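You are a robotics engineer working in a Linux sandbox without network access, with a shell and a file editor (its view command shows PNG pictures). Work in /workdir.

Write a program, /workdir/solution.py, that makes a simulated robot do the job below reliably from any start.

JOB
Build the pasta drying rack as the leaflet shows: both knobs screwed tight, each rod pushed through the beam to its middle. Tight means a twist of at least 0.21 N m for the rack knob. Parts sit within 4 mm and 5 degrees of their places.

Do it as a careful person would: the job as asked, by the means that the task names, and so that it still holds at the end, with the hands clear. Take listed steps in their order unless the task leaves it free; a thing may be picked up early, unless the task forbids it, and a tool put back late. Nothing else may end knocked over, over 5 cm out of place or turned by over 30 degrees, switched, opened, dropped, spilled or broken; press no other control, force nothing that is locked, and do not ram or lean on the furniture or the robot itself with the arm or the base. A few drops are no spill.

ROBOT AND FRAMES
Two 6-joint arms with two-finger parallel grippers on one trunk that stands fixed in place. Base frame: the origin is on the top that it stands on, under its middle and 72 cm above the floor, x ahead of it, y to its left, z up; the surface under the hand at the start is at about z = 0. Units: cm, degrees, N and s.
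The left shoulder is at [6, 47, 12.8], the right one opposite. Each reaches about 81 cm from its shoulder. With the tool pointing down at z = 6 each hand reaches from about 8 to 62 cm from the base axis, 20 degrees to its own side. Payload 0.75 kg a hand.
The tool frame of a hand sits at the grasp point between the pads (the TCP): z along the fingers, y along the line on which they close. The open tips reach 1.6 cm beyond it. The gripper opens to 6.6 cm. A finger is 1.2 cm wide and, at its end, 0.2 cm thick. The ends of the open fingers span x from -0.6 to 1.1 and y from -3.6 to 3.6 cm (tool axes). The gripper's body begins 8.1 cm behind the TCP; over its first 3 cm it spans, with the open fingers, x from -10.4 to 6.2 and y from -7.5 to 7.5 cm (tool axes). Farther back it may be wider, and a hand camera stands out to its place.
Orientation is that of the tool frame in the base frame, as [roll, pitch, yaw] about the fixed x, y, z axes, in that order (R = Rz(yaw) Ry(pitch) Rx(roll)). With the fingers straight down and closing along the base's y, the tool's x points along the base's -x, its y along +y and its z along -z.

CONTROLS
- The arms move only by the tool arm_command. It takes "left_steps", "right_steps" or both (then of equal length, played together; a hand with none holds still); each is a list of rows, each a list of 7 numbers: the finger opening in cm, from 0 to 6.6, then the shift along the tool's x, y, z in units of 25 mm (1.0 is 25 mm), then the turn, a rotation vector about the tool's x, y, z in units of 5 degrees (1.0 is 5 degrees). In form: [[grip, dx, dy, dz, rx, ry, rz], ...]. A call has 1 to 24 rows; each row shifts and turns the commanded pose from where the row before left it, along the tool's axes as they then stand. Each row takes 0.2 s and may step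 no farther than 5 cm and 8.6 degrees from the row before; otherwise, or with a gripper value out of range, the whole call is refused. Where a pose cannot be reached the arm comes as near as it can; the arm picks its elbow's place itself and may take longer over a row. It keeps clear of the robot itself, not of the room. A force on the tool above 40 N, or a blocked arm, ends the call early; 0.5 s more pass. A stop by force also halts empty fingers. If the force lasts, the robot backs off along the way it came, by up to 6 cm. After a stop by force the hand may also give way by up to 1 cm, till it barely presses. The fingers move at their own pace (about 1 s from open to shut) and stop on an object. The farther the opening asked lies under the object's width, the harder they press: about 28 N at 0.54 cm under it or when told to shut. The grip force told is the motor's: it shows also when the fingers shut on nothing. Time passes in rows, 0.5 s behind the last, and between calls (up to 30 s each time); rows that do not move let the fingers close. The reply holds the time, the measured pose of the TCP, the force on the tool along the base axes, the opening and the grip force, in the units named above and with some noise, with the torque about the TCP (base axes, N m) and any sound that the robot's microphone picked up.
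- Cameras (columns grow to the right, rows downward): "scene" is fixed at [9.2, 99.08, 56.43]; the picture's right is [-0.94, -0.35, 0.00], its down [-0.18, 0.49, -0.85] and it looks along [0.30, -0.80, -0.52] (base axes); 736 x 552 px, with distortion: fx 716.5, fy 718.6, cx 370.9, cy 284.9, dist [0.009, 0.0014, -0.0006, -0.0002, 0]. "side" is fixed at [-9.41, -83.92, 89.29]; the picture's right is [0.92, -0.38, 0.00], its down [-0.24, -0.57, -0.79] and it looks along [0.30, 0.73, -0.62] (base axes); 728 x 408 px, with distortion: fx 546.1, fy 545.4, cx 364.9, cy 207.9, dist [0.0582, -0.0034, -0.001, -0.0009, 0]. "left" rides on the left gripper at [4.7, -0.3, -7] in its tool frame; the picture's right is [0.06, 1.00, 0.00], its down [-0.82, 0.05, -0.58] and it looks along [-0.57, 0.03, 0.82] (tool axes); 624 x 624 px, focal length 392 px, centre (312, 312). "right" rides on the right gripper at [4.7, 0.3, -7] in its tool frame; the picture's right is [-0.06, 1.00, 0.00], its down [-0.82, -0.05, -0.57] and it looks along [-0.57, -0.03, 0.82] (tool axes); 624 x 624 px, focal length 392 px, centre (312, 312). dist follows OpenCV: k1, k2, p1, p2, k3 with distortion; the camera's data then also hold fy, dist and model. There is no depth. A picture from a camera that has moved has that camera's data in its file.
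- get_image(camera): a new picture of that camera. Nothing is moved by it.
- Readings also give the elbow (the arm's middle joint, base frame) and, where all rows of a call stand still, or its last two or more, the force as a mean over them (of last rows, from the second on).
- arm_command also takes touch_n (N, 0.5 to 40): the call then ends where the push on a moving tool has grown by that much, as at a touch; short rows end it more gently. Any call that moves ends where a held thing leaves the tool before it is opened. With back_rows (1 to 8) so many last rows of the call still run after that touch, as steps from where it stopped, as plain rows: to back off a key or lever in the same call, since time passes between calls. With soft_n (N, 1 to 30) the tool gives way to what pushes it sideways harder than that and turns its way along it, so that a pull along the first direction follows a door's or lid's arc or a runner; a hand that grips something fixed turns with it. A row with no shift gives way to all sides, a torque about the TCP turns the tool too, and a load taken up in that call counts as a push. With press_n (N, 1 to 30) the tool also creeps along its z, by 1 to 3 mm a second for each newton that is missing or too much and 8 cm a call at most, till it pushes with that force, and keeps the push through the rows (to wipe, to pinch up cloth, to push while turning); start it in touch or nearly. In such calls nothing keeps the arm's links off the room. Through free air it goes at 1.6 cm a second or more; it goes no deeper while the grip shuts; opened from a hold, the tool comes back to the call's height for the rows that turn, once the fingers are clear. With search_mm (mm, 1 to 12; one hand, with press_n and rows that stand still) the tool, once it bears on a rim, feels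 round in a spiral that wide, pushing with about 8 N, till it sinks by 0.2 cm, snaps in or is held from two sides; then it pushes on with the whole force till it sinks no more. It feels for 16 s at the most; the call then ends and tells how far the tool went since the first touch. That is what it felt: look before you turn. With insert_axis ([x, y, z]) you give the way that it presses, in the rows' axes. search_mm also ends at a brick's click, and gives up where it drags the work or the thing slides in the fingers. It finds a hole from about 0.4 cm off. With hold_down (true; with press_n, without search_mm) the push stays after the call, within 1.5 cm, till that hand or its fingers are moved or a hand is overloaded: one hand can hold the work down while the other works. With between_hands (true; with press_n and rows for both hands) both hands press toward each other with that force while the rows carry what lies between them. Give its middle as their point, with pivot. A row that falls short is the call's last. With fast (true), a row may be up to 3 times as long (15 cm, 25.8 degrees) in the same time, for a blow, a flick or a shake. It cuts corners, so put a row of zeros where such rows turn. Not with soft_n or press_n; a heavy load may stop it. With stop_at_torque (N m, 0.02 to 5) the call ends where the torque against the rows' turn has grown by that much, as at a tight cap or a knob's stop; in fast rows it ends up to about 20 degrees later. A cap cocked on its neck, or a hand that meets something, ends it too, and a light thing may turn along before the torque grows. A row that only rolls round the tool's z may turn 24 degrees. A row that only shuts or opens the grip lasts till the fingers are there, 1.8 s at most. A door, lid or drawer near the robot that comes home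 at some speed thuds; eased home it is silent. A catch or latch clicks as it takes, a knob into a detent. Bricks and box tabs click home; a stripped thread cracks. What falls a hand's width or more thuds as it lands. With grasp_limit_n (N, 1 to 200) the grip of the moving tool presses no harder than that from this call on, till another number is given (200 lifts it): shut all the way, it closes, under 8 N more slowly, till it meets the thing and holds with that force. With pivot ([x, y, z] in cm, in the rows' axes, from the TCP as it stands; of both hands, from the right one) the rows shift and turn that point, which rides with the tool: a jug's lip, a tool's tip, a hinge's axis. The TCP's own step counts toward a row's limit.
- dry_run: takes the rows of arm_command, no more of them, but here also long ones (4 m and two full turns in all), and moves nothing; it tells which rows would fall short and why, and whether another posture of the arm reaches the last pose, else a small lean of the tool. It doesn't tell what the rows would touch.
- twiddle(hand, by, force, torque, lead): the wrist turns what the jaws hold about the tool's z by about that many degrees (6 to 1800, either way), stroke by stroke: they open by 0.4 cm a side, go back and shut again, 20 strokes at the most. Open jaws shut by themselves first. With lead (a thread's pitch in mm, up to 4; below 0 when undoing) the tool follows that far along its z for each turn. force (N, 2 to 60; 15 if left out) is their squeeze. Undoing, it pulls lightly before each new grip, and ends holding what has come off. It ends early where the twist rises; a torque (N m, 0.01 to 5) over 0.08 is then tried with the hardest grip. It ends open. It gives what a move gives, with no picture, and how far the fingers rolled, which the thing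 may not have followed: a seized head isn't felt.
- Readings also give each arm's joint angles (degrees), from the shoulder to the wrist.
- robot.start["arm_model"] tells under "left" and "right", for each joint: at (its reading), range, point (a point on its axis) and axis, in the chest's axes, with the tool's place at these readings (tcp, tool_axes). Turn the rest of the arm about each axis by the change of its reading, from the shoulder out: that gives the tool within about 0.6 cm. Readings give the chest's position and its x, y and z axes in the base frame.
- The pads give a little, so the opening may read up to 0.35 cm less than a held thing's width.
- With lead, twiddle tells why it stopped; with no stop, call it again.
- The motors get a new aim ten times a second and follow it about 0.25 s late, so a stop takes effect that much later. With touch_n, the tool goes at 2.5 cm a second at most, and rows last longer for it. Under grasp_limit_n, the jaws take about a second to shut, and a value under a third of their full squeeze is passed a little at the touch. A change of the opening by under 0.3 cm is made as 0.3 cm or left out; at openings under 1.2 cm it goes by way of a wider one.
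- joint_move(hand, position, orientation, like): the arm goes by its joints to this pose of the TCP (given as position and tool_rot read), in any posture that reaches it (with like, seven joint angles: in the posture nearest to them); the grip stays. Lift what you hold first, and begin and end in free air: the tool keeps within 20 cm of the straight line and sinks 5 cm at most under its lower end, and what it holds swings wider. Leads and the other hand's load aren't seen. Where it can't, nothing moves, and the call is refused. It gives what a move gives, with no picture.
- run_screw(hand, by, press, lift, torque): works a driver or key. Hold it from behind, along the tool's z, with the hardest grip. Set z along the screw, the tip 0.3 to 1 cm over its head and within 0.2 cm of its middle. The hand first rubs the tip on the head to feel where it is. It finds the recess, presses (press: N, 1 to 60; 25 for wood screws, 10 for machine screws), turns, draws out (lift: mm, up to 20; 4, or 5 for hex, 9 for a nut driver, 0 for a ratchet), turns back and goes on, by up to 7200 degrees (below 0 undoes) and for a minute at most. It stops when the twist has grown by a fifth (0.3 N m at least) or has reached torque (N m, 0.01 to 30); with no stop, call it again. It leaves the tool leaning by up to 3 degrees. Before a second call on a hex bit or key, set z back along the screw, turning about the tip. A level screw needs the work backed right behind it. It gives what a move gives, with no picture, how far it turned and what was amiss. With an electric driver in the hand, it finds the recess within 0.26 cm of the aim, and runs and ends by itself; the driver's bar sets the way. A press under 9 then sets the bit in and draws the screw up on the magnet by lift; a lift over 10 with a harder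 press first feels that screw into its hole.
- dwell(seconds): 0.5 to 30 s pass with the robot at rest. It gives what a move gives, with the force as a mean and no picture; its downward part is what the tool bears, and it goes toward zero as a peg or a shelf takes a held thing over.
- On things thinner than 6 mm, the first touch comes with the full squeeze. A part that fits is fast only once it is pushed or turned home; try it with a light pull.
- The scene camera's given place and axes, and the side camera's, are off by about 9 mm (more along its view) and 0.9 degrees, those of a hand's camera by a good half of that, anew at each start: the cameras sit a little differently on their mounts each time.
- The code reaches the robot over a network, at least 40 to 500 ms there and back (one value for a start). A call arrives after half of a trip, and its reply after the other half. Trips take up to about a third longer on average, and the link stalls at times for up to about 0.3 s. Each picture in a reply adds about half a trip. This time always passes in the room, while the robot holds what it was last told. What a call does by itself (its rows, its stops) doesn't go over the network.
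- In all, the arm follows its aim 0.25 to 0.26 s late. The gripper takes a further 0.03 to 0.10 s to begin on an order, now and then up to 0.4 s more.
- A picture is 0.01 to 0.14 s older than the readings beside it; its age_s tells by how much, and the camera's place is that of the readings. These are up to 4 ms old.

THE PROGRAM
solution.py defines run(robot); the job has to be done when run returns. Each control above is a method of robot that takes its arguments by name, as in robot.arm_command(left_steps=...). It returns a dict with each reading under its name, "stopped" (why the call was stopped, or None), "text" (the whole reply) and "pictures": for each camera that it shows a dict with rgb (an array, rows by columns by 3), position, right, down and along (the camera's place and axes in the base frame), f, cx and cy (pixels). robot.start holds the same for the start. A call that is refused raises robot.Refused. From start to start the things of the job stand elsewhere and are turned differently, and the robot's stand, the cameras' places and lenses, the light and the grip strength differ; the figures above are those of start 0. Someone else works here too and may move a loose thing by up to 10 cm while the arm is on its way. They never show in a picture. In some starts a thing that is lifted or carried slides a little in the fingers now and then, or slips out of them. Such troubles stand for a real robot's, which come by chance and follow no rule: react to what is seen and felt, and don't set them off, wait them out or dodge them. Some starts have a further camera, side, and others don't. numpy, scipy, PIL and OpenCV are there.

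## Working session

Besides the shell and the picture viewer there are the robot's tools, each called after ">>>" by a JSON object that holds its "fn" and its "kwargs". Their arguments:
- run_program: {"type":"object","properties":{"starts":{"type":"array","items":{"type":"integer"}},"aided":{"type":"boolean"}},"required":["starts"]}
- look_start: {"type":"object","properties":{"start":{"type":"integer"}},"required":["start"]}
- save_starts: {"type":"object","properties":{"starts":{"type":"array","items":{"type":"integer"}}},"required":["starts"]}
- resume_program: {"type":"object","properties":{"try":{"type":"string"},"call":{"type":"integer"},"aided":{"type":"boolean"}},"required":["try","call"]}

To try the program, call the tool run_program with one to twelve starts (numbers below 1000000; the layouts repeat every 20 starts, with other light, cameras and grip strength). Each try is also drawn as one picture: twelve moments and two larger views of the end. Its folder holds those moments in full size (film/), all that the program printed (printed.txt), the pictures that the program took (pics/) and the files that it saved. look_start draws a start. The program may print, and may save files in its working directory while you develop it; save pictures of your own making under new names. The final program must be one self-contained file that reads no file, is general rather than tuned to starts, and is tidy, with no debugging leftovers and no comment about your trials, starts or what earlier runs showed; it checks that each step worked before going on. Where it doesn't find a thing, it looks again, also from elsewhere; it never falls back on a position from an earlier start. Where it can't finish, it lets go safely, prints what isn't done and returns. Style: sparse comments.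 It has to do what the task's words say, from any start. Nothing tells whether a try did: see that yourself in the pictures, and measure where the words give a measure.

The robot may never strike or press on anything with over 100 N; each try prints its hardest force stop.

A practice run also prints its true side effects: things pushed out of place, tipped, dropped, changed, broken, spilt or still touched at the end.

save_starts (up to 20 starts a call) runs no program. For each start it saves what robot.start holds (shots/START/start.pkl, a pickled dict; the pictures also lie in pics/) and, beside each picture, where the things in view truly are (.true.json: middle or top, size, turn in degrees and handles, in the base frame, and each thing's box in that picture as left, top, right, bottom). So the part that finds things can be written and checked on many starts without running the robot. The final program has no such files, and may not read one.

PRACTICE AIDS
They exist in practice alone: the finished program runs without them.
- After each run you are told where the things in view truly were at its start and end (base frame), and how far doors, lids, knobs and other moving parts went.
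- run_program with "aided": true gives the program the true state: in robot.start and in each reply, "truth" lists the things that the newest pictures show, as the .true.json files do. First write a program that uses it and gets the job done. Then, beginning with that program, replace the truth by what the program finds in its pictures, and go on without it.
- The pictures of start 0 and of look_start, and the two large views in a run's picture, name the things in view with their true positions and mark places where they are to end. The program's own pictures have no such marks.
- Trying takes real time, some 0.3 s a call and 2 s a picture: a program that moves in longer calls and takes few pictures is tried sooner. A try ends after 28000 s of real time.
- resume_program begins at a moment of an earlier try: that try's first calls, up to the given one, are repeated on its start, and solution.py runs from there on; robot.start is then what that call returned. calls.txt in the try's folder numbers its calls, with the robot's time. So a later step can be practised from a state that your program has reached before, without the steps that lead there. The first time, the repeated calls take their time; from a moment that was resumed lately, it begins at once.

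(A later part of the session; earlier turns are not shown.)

```bash
cd /workdir; cat src/d_arm.py src/d_planning.py
```

```text
# Arms

SAG = np.array([0, 0.58, 0.45, 1.4, 0.6, 0])


class Arm:
    """One arm. Its poses are true ones: the readings corrected by the joints' biases, found by calibration."""

    def __init__(self, cell, name):
        self.cell, self.name = cell, name
        start = cell.reading
        model, picture = start["arm_model"][name], start["pictures"][name]
        self.used = [0, 1, 3, 4, 5, 6]
        shoulder, elbow, wrist = np.array(model["point"])[[1, 3, 5]]
        self.shoulder = shoulder + start["chest position"]
        self.lengths = norm([elbow - shoulder, wrist - elbow, model["tcp"] - wrist], axis=1)
        self.signs = np.array([model["axis"][0][2], 1, 1] * 2).round()
        self.signs[5] = self.signs[0]
        self.limits = np.array(model["range"])[self.used]
        upper = rot(-Z * self.signs[0] * model["at"][0]) @ (elbow - shoulder)
        self.crook = np.degrees(np.arctan2(upper[0], upper[2])) - model["at"][1]
        self.bias, self.offset, self.calibrated, self.wood_hue = np.zeros(6), np.zeros(3), False, 0.6
        self.refresh()
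        self.grip, self.command, self.adrift, self.blocked = min(6.6, self.width), self.tool, True, False
        axes = square(np.column_stack([picture["right"], picture["down"], picture["along"]]))
        self.mount = self.given_mount = inv(self.tool) @ pose(axes, picture["position"])
        # A joint comes to rest off its aim by its sag, less its frictional play along the way it moved.
        # Both grow with the weight on it; lag holds what is left of the two, learnt from each move.
        self.lag = np.tile([0, 0.17], (6, 1))
        self.lag_doubt = np.tile(np.diag([0.3, 0.1]) ** 2, (6, 1, 1))

    def refresh(self):
        """Takes in the readings; joint angles and tool pose together are finer than either."""
        read = {key: self.cell.reading[f"{self.name}_{key}"]
                for key in ("joint angles", "tool_rot", "position", "width", "force", "wrist_torque")}
        q = np.array(read["joint angles"])[self.used] * self.signs
        told = pose(Rotation.from_euler("xyz", read["tool_rot"], degrees=True).as_matrix(), read["position"])
        misses = np.array([untwist(M) for M in inv(told) @ self.tool_at(q + np.eye(7, 6, -1) * 0.1, 0)]) * np.repeat([4, 1], 3)
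        slopes = (misses[1:] - misses[0]) / 0.1
        self.read_joints = q - np.linalg.solve(slopes @ slopes.T + np.eye(6), slopes @ misses[0])
        self.joints = self.read_joints + self.bias
        self.tool = self.tool_at(self.joints)
        self.width, self.force, self.torque = read["width"], norm(read["force"]), self.tool[:3, 2] @ read["wrist_torque"]

    @property
    def pose(self):
        return self.tool

    def links(self, q, offset=None):
        """Elbow, wrist and tool pose, for one posture or an array of them."""
        q = np.moveaxis(np.asarray(q, float), -1, 0)
        plane = spin(2, q[0])
        elbow = self.shoulder + (self.offset if offset is None else offset)
        elbow = elbow + self.lengths[0] * (plane @ spin(1, q[1] + self.crook))[..., 2]
        fore = plane @ spin(1, q[1] + q[2])
        wrist = elbow + self.lengths[1] * fore[..., 2]
        tool = np.zeros(wrist.shape[:-1] + (4, 4))
        tool[..., :3, :3] = fore @ spin(2, q[3]) @ spin(1, q[4]) @ spin(2, q[5])
        tool[..., :3, 3] = wrist + self.lengths[2] * tool[..., :3, 2]
        tool[..., 3, 3] = 1
        return elbow, wrist, tool

    def tool_at(self, q, offset=None):
        return self.links(q, offset)[2]

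    def posture(self, tool, slack=0):
        """The joint angles for a tool pose, elbow up and wrist bent; None where it is out of reach."""
        upper, fore, hand = self.lengths
        wrist = tool[:3, 3] - hand * tool[:3, 2] - self.shoulder - self.offset
        far = norm(wrist)
        if not 12 < far < upper + fore - 0.02:
            return None
        lean = angle(Z, wrist) - np.degrees(np.arccos((upper ** 2 + far ** 2 - fore ** 2) / (2 * upper * far)))
        bend = 180 - np.degrees(np.arccos((upper ** 2 + fore ** 2 - far ** 2) / (2 * upper * fore)))
        R = (spin(2, heading(wrist)) @ spin(1, lean + bend)).T @ tool[:3, :3]
        q = np.array([heading(wrist), lean - self.crook, bend + self.crook,
                      heading(R[:, 2]), angle(Z, R[:, 2]), heading([-R[2, 0], R[2, 1]])])
        return q if self.slack(q) > slack else None

    def slack(self, q):
        """Degrees to spare before a joint limit, a straight or folded arm, or a wrist over the shoulder."""
        outreach = self.lengths[:2] @ np.sin(np.radians([q[1] + self.crook, q[1] + q[2]]))
        q = q - self.bias
        return min(np.min(q - self.limits[:, 0]) - 3, np.min(self.limits[:, 1] - q) - 3,
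                   q[4] - 14, q[2] - self.crook - 12, 157 - q[2], 2 * outreach - 10)

    def burden(self, q):
        """The arm's weight on each joint, in units of a 30 cm lever."""
        elbow, _, tool = self.links(q[..., None, :] + np.eye(7, 6, -1))
        height = (tool @ [0, 0, -10, 1])[..., 2] + elbow[..., 2] / 2
        return np.degrees(height[..., :1] - height[..., 1:]) / 30

    def look(self):
        return View(self, self.cell.picture(self.name))

    def send(self, rows, **options):
        for first in range(0, len(rows), 24):
            steps, began = np.round(rows[first:first + 24], 5), self.cell.reading["t"]
            reply = self.cell.call("arm_command", **{self.name + "_steps": steps.tolist()}, **options)
            for row in steps:
                self.command = self.command @ twist(row[1:] * np.repeat([2.5, 5], 3))
            measured = self.tool_at(self.read_joints, 0)
            cut_short = reply["t"] - began < 0.2 * len(steps) + 0.35 or norm((measured - self.command)[:3, 3]) > 4
            self.blocked = bool(reply["stopped"]) or self.force > 24
            if reply["stopped"] or cut_short:
                note("  stop", self.name, cut_short, reply["t"] - began, len(steps), (measured - self.command)[:3, 3])
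                self.command, self.adrift = measured, True
            self.cell.check_hold(self)
            if self.blocked or cut_short:
                return True
        return False

    def anchor(self, lift=0):
        """Rows count from the commanded pose, which a stop leaves unknown: this sets it anew."""
        aim = shift(lift * Z) @ self.tool_at(self.read_joints - SAG * self.burden(self.joints), 0)
        with contextlib.suppress(self.cell.robot.Refused):
            self.cell.call("joint_move", hand=self.name, position=aim[:3, 3].tolist(),
                           orientation=Rotation.from_matrix(aim[:3, :3]).as_euler("xyz", degrees=True).tolist(),
                           like=self.cell.reading[self.name + "_joint angles"])
            self.command, self.adrift, self.lag[:, 0] = aim, False, 0
        note("  anchor", self.name, not self.adrift, untwist(inv(aim) @ self.tool_at(self.read_joints, 0)))

    def drive(self, path, free=True, rest=0):
        """Through these postures, one a row, with the joints' sag and play allowed for."""
        before, burden = self.joints, self.burden(path)
        way = np.tanh(np.diff([before, *path], axis=0) * len(path) / 0.04)
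        sag, play = SAG * burden, 0.3 * np.abs(burden)
        aims = path - self.bias - sag - self.lag[:, 0] + way * (play + self.lag[:, 1])
        rows, last = [], self.command
        for goal in self.tool_at(aims, 0):
            x = untwist(inv(last) @ goal)
            count = int(max(norm(x[:3]) / 4.9, norm(x[3:]) / 8.5)) + 1
            for after in [blend(last, goal, (k + 1) / count) for k in range(count)]:
                rows.append([self.grip, *untwist(inv(last) @ after) / np.repeat([2.5, 5], 3)])
                last = after
        stopped = self.send(rows + [[self.grip] + [0] * 6] * rest)
        self.lag_doubt += np.diag(np.square([0.04, 0.01] + np.array([0.01, 0.002]) * min(np.abs(self.joints - before).max(), 25)))
        if free and not stopped:
            went = self.joints - ([before] * 5 + list(path))[-6]
            ways = np.where(np.abs(went) > 0.05, np.sign(went), way[-1].round())
            self.learn_lag(self.read_joints - aims[-1] - sag[-1] + ways * play[-1], ways)
        return stopped

    def learn_lag(self, offsets, ways):
        for j in np.flatnonzero(ways):
            slope, doubt = np.array([1, -ways[j]]), self.lag_doubt[j]
            gain = doubt @ slope / (slope @ doubt @ slope + 0.08 ** 2)
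            self.lag[j] += gain * np.clip(offsets[j] - slope @ self.lag[j], -1, 1)
            doubt -= np.outer(gain, slope @ doubt)
        self.lag[:, 1] = np.clip(self.lag[:, 1], 0, 0.6)
        self.adrift |= np.abs(self.lag[:, 0]).max() > 1.2

    def line(self, goal, speed):
        x = untwist(inv(self.tool) @ goal)
        count = int(max(norm(x[:3]) / speed, norm(x[3:]) / (3 * speed))) + 1
        return [blend(self.tool, goal, (k + 1) / count) for k in range(count)]

    def trace(self, tools, free=True, rest=0):
        """Through these poses. A way meant to be free is taken back if something blocks it."""
        path = [self.posture(tool, -7) for tool in tools]
        if any(q is None for q in path) or np.abs(np.diff([self.joints] + path, axis=0)).max() > 60:
            raise Trouble(f"the {self.name} arm cannot reach {tools[-1][:3, 3].round()}")
        before = self.joints
        blocked = self.drive(np.array(path), free, rest)
        if blocked and free:
            note("  blocked", self.force, untwist(inv(tools[-1]) @ self.tool))
            self.drive(np.linspace(self.joints, before, 6)[1:], False)
            raise Trouble(f"something blocks the {self.name} hand")
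        return blocked

    def move(self, goal, speed=1.5, **options):
        """Straight to a pose, by at most speed cm a row."""
        return self.trace(self.line(goal, speed), **options)

    def withdraw(self):
        """Back along the fingers, as far as the reach allows."""
        tools = list(itertools.takewhile(lambda tool: self.posture(tool, -3) is not None, self.line(self.tool @ shift(-5 * Z), 0.9)))
        if tools:
            self.trace(tools, False)

    def follow(self, path):
        """Along straight lines in joint space."""
        postures = []
        for a, b in zip([self.joints] + path, path):
            ends = self.tool_at(np.linspace(a, b, 9))
            count = int(max(np.abs(b - a).max() / 6, norm(np.diff(ends[:, :3, 3], axis=0), axis=1).sum() / 3)) + 2
            s = np.arange(1, count + 1) / count
            postures += list(a + np.outer(s - 0.1 * np.sin(2 * np.pi * s), b - a))
        return self.drive(np.array(postures))

    def settle(self, goal, point=(0, 0, 0), within=0.08, tries=6):
        """Nudges the hand till a point of the tool's frame is where it would be at the goal."""
        for _ in range(tries):
            if norm(apply(goal, point) - apply(self.tool, point)) < within and norm(untwist(inv(goal) @ self.tool)[3:]) < 0.5:
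                return True
            self.trace(self.line(goal, 0.5), rest=2)
        return False

    def roll(self, degrees, step, rest=0, **options):
        count = int(np.ceil(abs(degrees) / step))
        return self.send([[self.grip, 0, 0, 0, 0, 0, degrees / count / 5]] * count + [[self.grip] + [0] * 6] * rest, **options)

    def jaws(self, opening):
        if opening != self.grip:
            self.grip = opening
            self.send([[opening, 0, 0, 0, 0, 0, 0]])
            self.lag_doubt[:, 0, 0] += 0.1 ** 2


def calibrate(arms, sightings, base):
    """Joint biases, camera mounts and the base's place, from where the cameras stood relative to the base."""
    start = base.pose
    spreads = np.r_[20, 20, 40, ([1, 0.6, 0.6, 3, 3, 4] + [0.5, 0.5, 0.8, 0.6, 0.6, 0.6] + [0.1] * 3) * len(arms)]

    def unpack(x):
        return dict(zip(arms, x[3:].reshape(-1, 15))), start @ twist([x[0], x[1], 0, 0, 0, x[2]])

    def residuals(x):
        own, place = unpack(x)
        out = [x / spreads]
        for view, seen, whiten in sightings:
            a = own[view.arm]
            camera = view.arm.tool_at(view.joints + a[:6], a[12:]) @ view.arm.given_mount @ twist(a[6:12])
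            out.append(whiten @ untwist(inv(place @ seen) @ camera))
        return np.concatenate(out)

    x = np.concatenate([np.zeros(3)] + [np.r_[arm.bias, untwist(inv(arm.given_mount) @ arm.mount), arm.offset] for arm in arms])
    for _ in range(6):
        r = residuals(x)
        misses = norm(r[len(x):].reshape(-1, 6), axis=1)
        weight = np.r_[np.ones(len(x)), np.repeat(1 / np.hypot(1, misses / 4), 6)]
        slopes = np.array([residuals(x + step) - r for step in np.eye(len(x)) * 1e-3]).T / 1e-3
        x -= np.linalg.lstsq(slopes * weight[:, None], r * weight)[0]
    own, base.pose = unpack(x)
    for arm, a in own.items():
        arm.bias, arm.mount, arm.offset = a[:6], arm.given_mount @ twist(a[6:12]), a[12:]
        arm.refresh()
    return misses


# Keeping clear. Arms and loads are balls (x, y, z, radius); everything else is boxes.

FINGER_BALLS = np.array([[0.0, 0.1, 1.35, 0.25], [0.6, 0.1, 1.35, 0.25], [-0.2, 0.4, 0.3, 0.4], [0.7, 0.4, 0.3, 0.4],
                         [-0.5, 0.9, -1.3, 0.8], [0.7, 0.9, -1.3, 0.8], [-0.9, 1.6, -3.3, 1.3], [0.8, 1.6, -3.3, 1.3],
                         [-0.9, 2.0, -5.3, 1.5], [0.8, 2.0, -5.3, 1.5]])
HAND_BALLS = np.array([[0, y, -7.4, 1.9] for y in (-6, -3, 0, 3, 6)] +
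                      [[0, 0, -10.5, 3.7], [0, 0, -14, 3.4], [0, 0, -17, 3.3],
                       [-8.2, 0, -11.6, 3.1], [-4.8, 0, -11.6, 2.2], [5.0, 0, -7.8, 1.6]])


def box_distance(M, half, balls):
    d = np.abs(apply(inv(M), balls[..., :3])) - half
    return norm(np.maximum(d, 0), axis=-1) + np.minimum(d.max(-1), 0) - balls[..., 3]


def ball_distance(a, b):
    return (norm(a[..., :, None, :3] - b[..., None, :, :3], axis=-1) - a[..., :, None, 3] - b[..., None, :, 3]).min((-1, -2))


def part_balls(part):
    k = np.argmax(part.half)
    radius = np.sort(part.half)[1] * (1.0 if part.kind in ("rod", "knob") else 1.3)
    reach = part.half[k] - radius
    along = np.linspace(-reach, reach + STUD_LENGTH * (part.kind == "post"), int(reach) + 1)
    return np.c_[np.outer(along, np.eye(3)[k]), np.full(len(along), radius)]


def moved(M, balls):
    centres = np.einsum("...ij,nj->...ni", M[..., :3, :3], balls[:, :3]) + M[..., None, :3, 3]
    return np.concatenate([centres, np.broadcast_to(balls[:, 3:], centres.shape[:-1] + (1,))], -1)


def hand_balls(opening):
    finger = FINGER_BALLS + [0, opening / 2, 0, 0]
    return np.vstack([finger, finger * [1, -1, 1, 1], HAND_BALLS])


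def link_balls(a, b):
    centres = a[..., None, :] + np.linspace(0, 1, 7)[:, None] * (b - a)[..., None, :]
    return np.concatenate([centres, np.full(centres.shape[:-1] + (1,), 3.4)], -1)


class Room:
    """What is known to stand on the table, and ways for the arms between it."""

    def __init__(self, arms):
        self.arms, self.parts, self.fixtures = arms, [], {}
        self.random = np.random.default_rng(0)
        self.fixtures["mast"] = (shift(-2, 0, 30), np.array([6, 4.5, 30]))
        self.set_bounds(47, 100, -18)
        self.feet = np.array([[*arm.shoulder[:2], z, 8.7] for arm in arms for z in (2, 6, 10)])

    def set_bounds(self, back, left, right):
        """The leaflet leans behind the parts, and other things stand to their right."""
        self.fixtures["leaflet"] = (pose(rot(-45 * Y), (back, left - 100, 0)) @ shift(-30 * Z), np.array([60, 100, 30]))
        self.fixtures["others"] = (shift(45, right - 40, 0), np.array([27, 40, 11]))

    def load(self, arm):
        return [part for part in self.parts if part.holder is arm]

    def balls(self, arm, q, opening=None, skip=()):
        elbow, wrist, tool = arm.links(q)
        hand = [hand_balls(arm.width if opening is None else opening)]
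        hand += [moved(part.place, part_balls(part)) for part in self.load(arm) if part not in skip]
        return moved(tool, np.vstack(hand)), link_balls(elbow, wrist), link_balls(arm.shoulder + 0 * elbow, elbow)

    def clearance(self, arm, q, opening=None, skip=()):
        """The least gap around the arm and its load, for one posture or an array of them."""
        hand, fore, upper = self.balls(arm, q, opening, skip)
        body = np.concatenate([hand, fore], -2)
        boxes = [box for name, box in self.fixtures.items() if name not in skip]
        boxes += [part.box for part in self.parts if part.holder not in self.arms and part not in skip]
        gaps = [box_distance(M, half, body).min(-1) for M, half in boxes]
        gaps += [ball_distance(hand, upper), ball_distance(hand, self.feet), (body[..., 2] - body[..., 3]).min(-1)]
        for other in self.arms:
            if other is not arm and other not in skip:
                gaps.append(ball_distance(body, np.vstack(self.balls(other, other.joints, None, skip))) - 1)
        return np.min(gaps, 0)

    def route(self, arm, goal, skip=(), margin=2.5):
        """Postures that lead to the goal in straight, clear legs."""
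        start = arm.joints
        ends = [(q, self.clearance(arm, q, skip=skip)) for q in (start, goal)]

        def clear(a, b):
            qs = np.linspace(a, b, int(np.abs(b - a).max() / 2) + 2)
            need = np.min([gap - 0.3 + 0.1 * np.abs(qs - q).max(1) for q, gap in ends], 0)
            return np.all(self.clearance(arm, qs, skip=skip) > np.minimum(need, margin))

        if clear(start, goal):
            return [goal]
        trees, best = [[[start]], [[goal]]], []
        for k in range(900):
            spread = np.array([1, 1, 1, 1.5, 1.2, 1.5]) * min(10 + k / 5, 40)
            via = start + self.random.random() * (goal - start) + self.random.normal(size=6) * spread
            if arm.slack(via) < 3 or self.clearance(arm, via, skip=skip) < margin:
                continue
            legs = [next((path + [via] for path in sorted(tree, key=lambda p: norm(p[-1] - via) + 30 * len(p))[:3]
                          if clear(path[-1], via)), None) for tree in trees]
            if all(legs):
                best.append(legs[0] + legs[1][-2::-1])
                if len(best) == 5:
                    break
            else:
                for tree, leg in zip(trees, legs):
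                    tree += [leg] if leg else []
        if not best:
            raise Trouble(f"no clear way for the {arm.name} arm")
        return min(best, key=lambda path: norm(np.diff(path, axis=0), axis=1).sum())[1:]

    def fits(self, arm, tools, gap, opening=None, skip=()):
        """Whether the arm can go through these poses, which lie close together."""
        path = []
        for tool in tools:
            path.append(arm.posture(tool))
            if path[-1] is None or np.abs(path[-1] - path[-2:][0]).max() > 35:
                return False
        return self.clearance(arm, np.array(path), opening, skip).min() > gap

    def travel(self, arm, tool, skip=()):
        goal = arm.posture(tool, -3)
        for lift in (0, 0, 5) if goal is not None else ():
            if arm.adrift and (lift or self.clearance(arm, arm.joints) > 1):
                arm.anchor(lift)
            if not arm.follow(self.route(arm, goal, skip)) and norm((arm.tool - tool)[:3, 3]) < 2.5:
                return
            arm.adrift = True
            if arm.blocked:
                break
        raise Trouble(f"the {arm.name} arm did not get to {tool[:3, 3].round()}")

    def viewpoints(self, arm, target, distance, direction, stray):
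        """Postures, with their lines of sight, in which the camera sees the target past the fingers."""
        sight = rot(-17 * Y) @ Z
        for k in range(300):
            along = rot(self.random.normal(size=3) * stray * k / 580) @ unit(np.asarray(direction, float))
            R = rot(along * self.random.uniform(-180, 180)) @ swing(sight, along)
            q = arm.posture(pose(R, target - distance * along - R @ arm.mount[:3, 3]), 7)
            if q is not None:
                yield q, along

    def vantage(self, arm, points, distance, direction, stray=50):
        """A tool pose from which the camera looks about that way, with as many of the points in sight as can be."""
        points = np.reshape(points, (-1, 3))

        def cost(option):
            seen = apply(inv(arm.tool_at(option[0]) @ arm.mount), points)
            right, down = seen[:, :2].T / seen[:, 2]
            hidden = (np.maximum(np.abs(right), np.abs(down)) > 0.74) | (down > -0.27) & (np.abs(right) > 0.27)
            return angle(option[1], direction) + 0.06 * norm(option[0] - arm.joints) + 50 * hidden.mean()

        for q, _ in sorted(self.viewpoints(arm, points.mean(0), distance, direction, stray), key=cost):
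            if self.clearance(arm, q) > 3:
                return arm.tool_at(q)
        raise Trouble(f"the {arm.name} camera finds no place to look from")
```

```bash
cd /workdir; cat src/c_zfinding.py src/e_cell.py
```

```text
# Finding parts: the pictures are laid flat on the table and searched for each part's footprint.

CELL = 0.25
GROUND = np.stack(np.meshgrid(np.arange(-3, 60, CELL), np.arange(-44, 76, CELL), indexing="ij"), -1)
CORNERS = np.array(list(itertools.product((-1, 1), repeat=3)))
RESTING = {"base": (rot(-90 * Z), 1.3), "beam": (rot(-90 * Z), 1.4), "post": (rot(90 * Y), 1.1),
           "rod": (np.eye(3), 1.7), "knob": (np.eye(3), 1.2)}


def plan_view(views, kind, known):
    """From -0.5 (table) to 0.5 (the part's colour); 0 where the table is hidden."""
    points = np.dstack([GROUND, np.full(GROUND.shape[:2], RESTING[kind][1])])
    total, weights = 0, 1e-12
    for view in views:
        free = view.free.copy()
        for part in known:
            corners = view.pixels(apply(view.relative(part), CORNERS * (part.half + 0.25)))
            cv2.fillConvexPoly(free, cv2.convexHull(corners.round().astype(np.int32)), 0)
        sight, pixels = view.pose[:3, 3] - points, view.project(points)
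        weight = sight[..., 2] ** 6 / norm(sight, axis=-1) ** 8 * (sample(free, pixels) > 0.99)
        colour = np.clip(view.red * 5 - 0.9, 0, 1) if kind == "knob" else view.wood
        total, weights = total + weight * (sample(colour, pixels) - 0.5), weights + weight
    return (total / weights).astype(np.float32)


def footprint(kind, yaw):
    length, width, height = np.abs(RESTING[kind][0] @ SIZES[kind])
    gap, count = 0.2 * height + 0.15, int((length / 2 + 3) / CELL)
    cells = np.stack(np.meshgrid(*[np.arange(-count, count + 1) * CELL] * 2, indexing="ij"), -1)
    along, across = np.moveaxis(np.abs(cells @ spin(2, yaw)[:2, :2]), -1, 0) - [[[length / 2]], [[width / 2]]]
    inside = (along < -0.2) & (across < -0.15)
    sides = (along < 0) & (across > gap) & (across < gap + 0.8)
    ends = (across < 0) & (along > gap) & (along < gap + 1.2)
    return (inside / inside.sum() - 0.65 * sides / sides.sum() - 0.35 * ends / ends.sum()).astype(np.float32)


def candidates(views, kind, known):
    """Parts of that kind where the pictures suggest one, the likeliest first."""
    plan = plan_view(views, kind, known)
    yaws = np.arange(-90, 90, 180 if kind == "knob" else 2.5)
    scores = np.array([cv2.filter2D(plan, -1, footprint(kind, yaw), borderType=cv2.BORDER_CONSTANT) for yaw in yaws])
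    best, which = scores.max(0), scores.argmax(0)
    R, height = RESTING[kind]
    for _ in range(20):
        cell = np.unravel_index(best.argmax(), best.shape)
        if best[cell] < 0.4:
            return
        turn = spin(2, yaws[which[cell]] + 180 * (kind in ("base", "beam") and yaws[which[cell]] < 0))
        part = Part(kind, pose(turn @ R, (*GROUND[cell], height)))
        best[np.all(np.abs((GROUND - GROUND[cell]) @ turn[:2, :2]) < np.abs(R @ part.half)[:2] + 1.2, -1)] = 0
        yield part


def stud_evidence(views, post, others):
    """Above zero where the pictures show the stud at the post's +z end, below zero for the other end."""
    evidence = 0
    for view, end in itertools.product(views, (1, -1)):
        M = view.relative(post)
        axis = apply(M, np.outer(np.linspace(12, 14.5, 10), end * Z))
        across = unit(np.cross(axis, M[:3, 2]))
        pixels = view.pixels(axis[:, None] + across[:, None] * np.linspace(-0.7, 0.7, 15)[:, None])
        backs = [(other, inv(view.relative(other))) for other in others if other is not post]
        hidden = any(other.lines_up(back[:3, 3], apply(back, axis))[0].any() for other, back in backs)
        if not hidden and axis[:, 2].min() > 2 and sample(view.free, pixels).min() > 0.99:
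            grey = np.log(sample(view.grey, pixels) + 20)
            evidence += end * (min(np.median(np.abs(np.diff(grey[:, 2:-2], 2)).sum(1)), 0.45) - 0.15)
    return evidence


# The cell: both arms, the room, and what every step needs

WIDE = (20, 12, 8, 5, 3, 3)
HOMES = {"left": pose(DOWN, (24, 56, 30)), "right": pose(DOWN, (26, -26, 24))}
COUNTS = {"knob": 2, "beam": 1, "post": 2, "rod": 7}
OPENINGS = {"post": 4.2, "beam": 5.0, "knob": 5.0, "rod": 2.8}
WIDTHS = {"post": 2.13, "beam": 2.75, "knob": 2.87, "rod": 0.9}
SURVEY = [[(40, 50), (20, 50), (20, 22), (42, 20)], [(36, -4), (28, -22)]]


def on_table(part, spread=(1, 1, 0.05, 0.1, 0.1, 5)):
    return spread_about(shift(part.pose[:3, 3]), part, spread)


def in_fingers(part):
    return spread_about(part.holder.tool @ shift(Z), part, (0.4, 0.15, 0.4, 0.3, 4, 0.6))


def squared(part):
    """A held part's place once the pads have centred it and lie flat on it."""
    M = part.place
    if part.kind in ("rod", "knob"):
        k = 0 if part.kind == "rod" else 2
        M = pose(swing(DOWN[:, k], M[:3, k] * -np.sign(M[k, k])) @ DOWN, M[:3, 3])
    across = M[:3, np.argmax(np.abs(M[1, :3]))]
    M = about(Z, swing(across, Y * np.sign(across[1]))) @ M
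    return shift(-M[1, 3] * Y) @ M


def lengthwise(axis, origin):
    """A frame with its x along the axis and its y level."""
    level = rot(heading(axis) * Z)
    return pose(swing(level[:, 0], axis) @ level, origin)


def grasps(arm, part):
    """Tool poses for taking a part, the best first."""
    M = part.pose
    if part.kind == "post":
        for lean, skew in itertools.product((36, 28, 18), (0, 4, -4, 7, -7, 10, -10)):
            frame = lengthwise(M[:3, 2], apply(M, -4 * Z) + Z * (1 + abs(skew) / 50))
            yield frame @ pose(rot(skew / 2 * Z) @ rot(skew * X) @ rot(lean * Y) @ rot(180 * Z) @ DOWN)
    elif part.kind == "beam":
        for lean in (20, 12, 4):
            yield lengthwise(-M[:3, 1], M[:3, 3] + 0.7 * Z) @ pose(rot(-lean * Y) @ DOWN)
    elif part.kind == "knob":
        outward = heading(M[:3, 3] - arm.shoulder)
        for yaw in sorted(range(-180, 180, 20), key=abs):
            yield pose(rot((outward + yaw) * Z) @ DOWN, M[:3, 3] + 1.1 * Z)
    else:
        along, lean, side = (-3.5, 12, -1) if arm.name == "left" else (6.5, 0, 1)
        away = M[:3, 0] * np.sign(M[0, 0])
        for axis, roll, depth in itertools.product((away, -away), (0, 10, -10, 20, -20, 30, -30, -40), (0.6, 0.9, 1.15)):
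            R = rot(side * roll * X) @ rot(-lean * Y) @ DOWN
            yield lengthwise(axis, M[:3, 3]) @ pose(R, along * X) @ shift(-depth * Z)


class Cell:
    def __init__(self, robot):
        self.robot, self.reading = robot, robot.start
        self.arms = self.left, self.right = Arm(self, "left"), Arm(self, "right")
        self.room, self.base = Room(self.arms), None

    def call(self, name, **arguments):
        self.reading = getattr(self.robot, name)(**arguments)
        for arm in self.arms:
            arm.refresh()
        return self.reading

    def picture(self, camera):
        return self.robot.get_image(camera=camera)["pictures"][camera]

    def check_hold(self, arm):
        for part in self.room.load(arm):
            if arm.width < WIDTHS.get(part.kind, 2) - 0.5:
                part.hand_to(None)
                note("  SLIP", part.kind, "t", self.reading["t"], part.pose[:3, 3])
                raise Trouble(f"the {part.kind} slipped out of the {arm.name} hand")

    def loose(self, kind):
        return [part for part in self.room.parts if part.kind == kind and not part.holder]

    def missing(self):
        return sum(COUNTS.values()) - sum(part is not self.base and not part.ghost for part in self.room.parts)

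    def park(self, arm):
        if norm((arm.tool - HOMES[arm.name])[:3, 3]) > 3:
            self.room.travel(arm, HOMES[arm.name])

    def look_from(self, arm, tool, opening=None):
        arm.jaws(arm.grip if opening is None else opening)
        self.room.travel(arm, tool)
        self.call("dwell", seconds=0.5)
        return arm.look()

    def look_at(self, arm, target, distance, direction, stray=50):
        return self.look_from(arm, self.room.vantage(arm, target, distance, direction, stray))

    def fit(self, views, spreads, others=None, **options):
        for view in views:
            view.pose = view.tool @ view.arm.mount
        return Fit(views, spreads, others or self.room.parts, **options)

    def sight_base(self, view):
        """Where the camera stood relative to the base, with the weights of that measurement."""
        start = view.pose
        bases = [self.base] * bool(self.base) + list(itertools.islice(candidates([view], "base", []), 1))
        for k, base in itertools.product(range(10), bases):
            view.pose = start @ twist(self.room.random.normal(size=6) * [0.3, 0.3, 1.5, 0.5, 0.5, 0.5] * (k > 1))
            fit = Fit([view], {base: FIXED, view: (2, 2, 1.5, 4, 4, 4)}, reaches=((10, 6, 3, 3), WIDE)[k % 2])
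            if fit.share(base) > 0.87 and fit.doubt(view)[3:].max() < 1.6 and np.sum(fit.matched[base][:, 13] == SOCKET) > 8:
                self.base = self.base or base
                top = view.project(apply(base.pose, CORNERS * [4, 12, 0] * np.linspace(0, 1, 9)[:, None, None] + 1.3 * Z))
                hues = sample(view.hue, top)[(sample(view.free, top) > 0.99) & (sample(view.colour, top)[..., 0] < 235)]
                if len(hues) > 10:
                    view.arm.wood_hue = np.median(hues)
                covariance = 2 * fit.covariance[view] + np.diag(np.square([0.01] * 3 + [0.02] * 3))
                return view, inv(base.pose) @ view.pose, np.linalg.cholesky(inv(covariance)).T
        note("  no sight", view.arm.name)
        return None

    def calibrate(self):
        """Both arms look at the base from postures far apart."""
        room, sightings, self.base = self.room, [], None
        room.fixtures["clutter"] = (shift(30, 0, 0), np.array([40, 90, 7]))
        self.park(self.right)
        for arm in self.arms:
            seen, direction = [], -Z + 0.5 * Y * (arm is self.right)
            for k in range(20):
                if not seen:
                    target = self.base.pose[:3, 3] if self.base else np.array([33, (22, 8, 36)[k % 3], 0])
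                    tool = room.vantage(arm, target, 40 - k % 8, rot(8 * (k % 4) * (-1) ** k * Y) @ direction)
                else:
                    target = apply(self.base.pose, (-4 if arm is self.right else (-4, 4)[k % 2]) * Y)
                    postures = np.array([q for q, along in room.viewpoints(arm, target, (33, 26, 29)[k % 3], direction, 55)
                                         if angle(along, -Z) < 52 and room.clearance(arm, q) > 4]).reshape(-1, 6)
                    if not len(postures):
                        continue
                    novelty = norm((postures[:, None] - seen) * [1.5, 1.5, 1.5, 1, 1, 0.4], axis=-1).min(1)
                    tool = arm.tool_at(postures[np.argsort(novelty)[len(novelty) * 9 // 10]])
                sighting = self.sight_base(self.look_from(arm, tool))
                if sighting:
                    sightings.append(sighting)
                    seen.append(arm.joints)
                    misses = calibrate(self.arms, sightings, self.base)
                    arm.calibrated = len(seen) > 2
                if len(seen) == (8 if arm is self.left else 6):
                    break
            else:
                raise Trouble(f"the {arm.name} camera does not make out the base")
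            note(arm.name, misses.round(1), arm.bias, arm.wood_hue)
            self.park(arm)
            if np.sum(misses > 8) > 1:
                raise Trouble("the pictures of the base do not agree")
        room.parts = [self.base]

    def find(self, views, kind):
        """Adds the missing parts of a kind that the pictures show best."""
        missing, found = COUNTS[kind] - sum(part.kind == kind for part in self.room.parts), []
        for part in candidates(views, kind, self.room.parts) if missing else ():
            share = self.fit(views, {part: on_table(part)}, reaches=(8, 5, 3, 3)).share(part)
            if share > 0.68 and all(norm((part.pose - other.pose)[:3, 3]) > 0.9 for _, other in found):
                found.append((share, part))
            if sum(share > 0.85 for share, _ in found) == missing:
                break
        for share, part in sorted(found, key=lambda entry: -entry[0])[:missing]:
            if kind == "post" and stud_evidence(views, part, self.room.parts) < 0:
                part.pose = part.pose @ pose(rot(180 * X))
            self.room.parts.append(part)
            note("  found", kind, share, part.pose[:3, 3])
        return len(found) >= missing

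    def survey(self):
        """Finds all loose parts anew."""
        room, views = self.room, []
        room.fixtures["clutter"] = (shift(30, 0, 0), np.array([40, 90, 7]))
        for stray in (0, 6, 10):
            for arm, targets in zip(self.arms, SURVEY):
                arm.jaws(6.6)
                for target in targets + stray * room.random.uniform(-1, 1, (len(targets), 2)):
                    views.append(self.look_at(arm, np.r_[target, 0], 42 - stray, -Z, 25 + 3 * stray))
                self.park(arm)
            room.parts = [part for part in room.parts if part is self.base or part.holder]
            if self.find_base(views) and all([self.find(views, kind) for kind in COUNTS]):
                break
        del room.fixtures["clutter"]

    def find_base(self, views):
        for guess in itertools.chain([self.base], candidates(views, "base", [])):
            self.base.pose = guess.pose
            if self.fit(views, {self.base: on_table(self.base)}).share(self.base) > 0.7:
                return True
        raise Trouble("the base is not to be seen")

    def locate(self, view, part, spread):
        before = part.pose
        for reaches in ((8, 5, 3, 3), WIDE):
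            fit = self.fit([view], {part: on_table(part, spread)}, reaches=reaches)
            note("  locate", part.kind, fit.share(part), len(fit.matched[part]), (part.pose - before)[:3, 3])
            if fit.share(part) > 0.7:
                return
            part.pose = before
        raise Trouble(f"the {part.kind} is not where it was")

    def find_stud(self, arm, post, views):
        for end in (1, -1, 0):
            evidence = stud_evidence(views, post, self.room.parts)
            note("  stud", evidence)
            if abs(evidence) > 0.2:
                post.pose = post.pose @ pose(rot(180 * X * (evidence < 0)))
                return
            views.append(self.look_at(arm, apply(post.pose, 12 * end * Z), 24, -Z))
        raise Trouble("cannot tell the post's ends apart")

    def grasp_for(self, arm, part):
        for grasp in grasps(arm, part):
            way = [grasp @ shift(-back * Z) for back in (5, 3, 1.5, 0)]
            if self.room.fits(arm, way + [shift(6 * Z) @ grasp], 0.1, OPENINGS[part.kind], [part]):
                return grasp
        return None

    def pick(self, arm, part):
        """Takes a part from where it lies, or from the other hand."""
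        giver, opening = part.holder, OPENINGS[part.kind]
        arm.jaws(6.6)
        spread = (0.6, 0.6, 0.6, 2, 2, 2) if giver else (1, 1, 0.05, 0.1, 0.1, 5)
        view = self.look_at(arm, part.pose[:3, 3], 26, -Z)
        self.locate(view, part, spread)
        if part.kind == "post":
            self.find_stud(arm, part, [view])
        grasp = self.grasp_for(arm, part)
        if grasp is None:
            raise Trouble(f"there is no room to take the {part.kind}")
        before = part.pose
        view = self.look_from(arm, grasp @ shift(-5 * Z), opening)
        self.locate(view, part, np.minimum(spread, (0.2, 0.2, 0.2, 0.5, 0.5, 0.5)))
        grasp = part.pose @ inv(before) @ grasp
        arm.move(grasp @ shift(-0.6 * Z), 0.8)
        arm.move(grasp, 0.3, rest=1)
        arm.settle(grasp, within=0.2, tries=2)
        note("  grasp off", untwist(inv(grasp) @ arm.tool), "t", self.reading["t"])
        if norm((arm.tool - grasp)[:3, 3]) < 0.45:
            arm.jaws(0)
        if abs(arm.width - WIDTHS[part.kind]) > 0.3:
            raise Trouble(f"missed the {part.kind}")
        if giver:
            self.let_go(part, arm)
        part.hand_to(arm)
        part.place = squared(part)
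        if giver:
            self.park(giver)
        else:
            part.origin = part.pose
            arm.move(shift(6 * Z) @ arm.tool)

    def in_hand(self, part, view):
        """Measures how a held part sits between the pads."""
        M = part.place = squared(part)
        for pitch in (0, 5, -5, 10, -10, 16, -16, 23, -23):
            part.place = about(Z, rot(pitch * Y)) @ M
            fit = self.fit([view], {part: in_fingers(part)}, reaches=WIDE)
            note("  in hand", part.kind, pitch, fit.share(part), len(fit.matched[part]), untwist(inv(M) @ part.place))
            if fit.share(part) > 0.75:
                return
        part.place = M
        raise Trouble(f"cannot see how the {part.kind} sits in the hand")

    def let_go(self, part, holder):
        arm = part.holder
        part.hand_to(holder)
        arm.jaws(OPENINGS.get(part.kind, OPENINGS["post"]))
        arm.withdraw()

    def put_down(self, part):
        """Lays a held part where it came from, or else on a free spot."""
        arm, room = part.holder, self.room
        boxes = [other.box for other in room.parts if other is not part]
        spot = part.origin
        for _ in range(500):
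            tool, balls = shift(0.1 * Z) @ spot @ inv(part.place), moved(spot, part_balls(part))
            if (min(box_distance(*box, balls).min() for box in boxes) > 0.8 and
                    room.fits(arm, [shift(5 * Z) @ tool, tool, tool @ shift(-5 * Z)], 0.1, OPENINGS[part.kind], [part])):
                room.travel(arm, shift(5 * Z) @ tool)
                arm.move(tool, 0.5, free=False)
                return self.let_go(part, None)
            boxes += [box for box in room.fixtures.values() if spot is part.origin]
            spot = pose(rot(room.random.uniform(-180, 180) * Z) @ part.origin[:3, :3],
                        (*room.random.uniform((15, -10), (45, 60)), part.half.min()))
        raise Trouble(f"there is no room to lay the {part.kind} down")

    def back_off(self):
        """Empties the hands and takes them off the work."""
        if self.base:
            self.base.hand_to(None)
        for arm in self.arms:
            if not self.room.load(arm):
                arm.jaws(max(arm.grip, min(arm.width + 1.8, 6.6)))
                if self.room.clearance(arm, arm.joints) < 1:
                    arm.withdraw()
        for arm in self.arms:
            for part in self.room.load(arm):
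                self.put_down(part)
```

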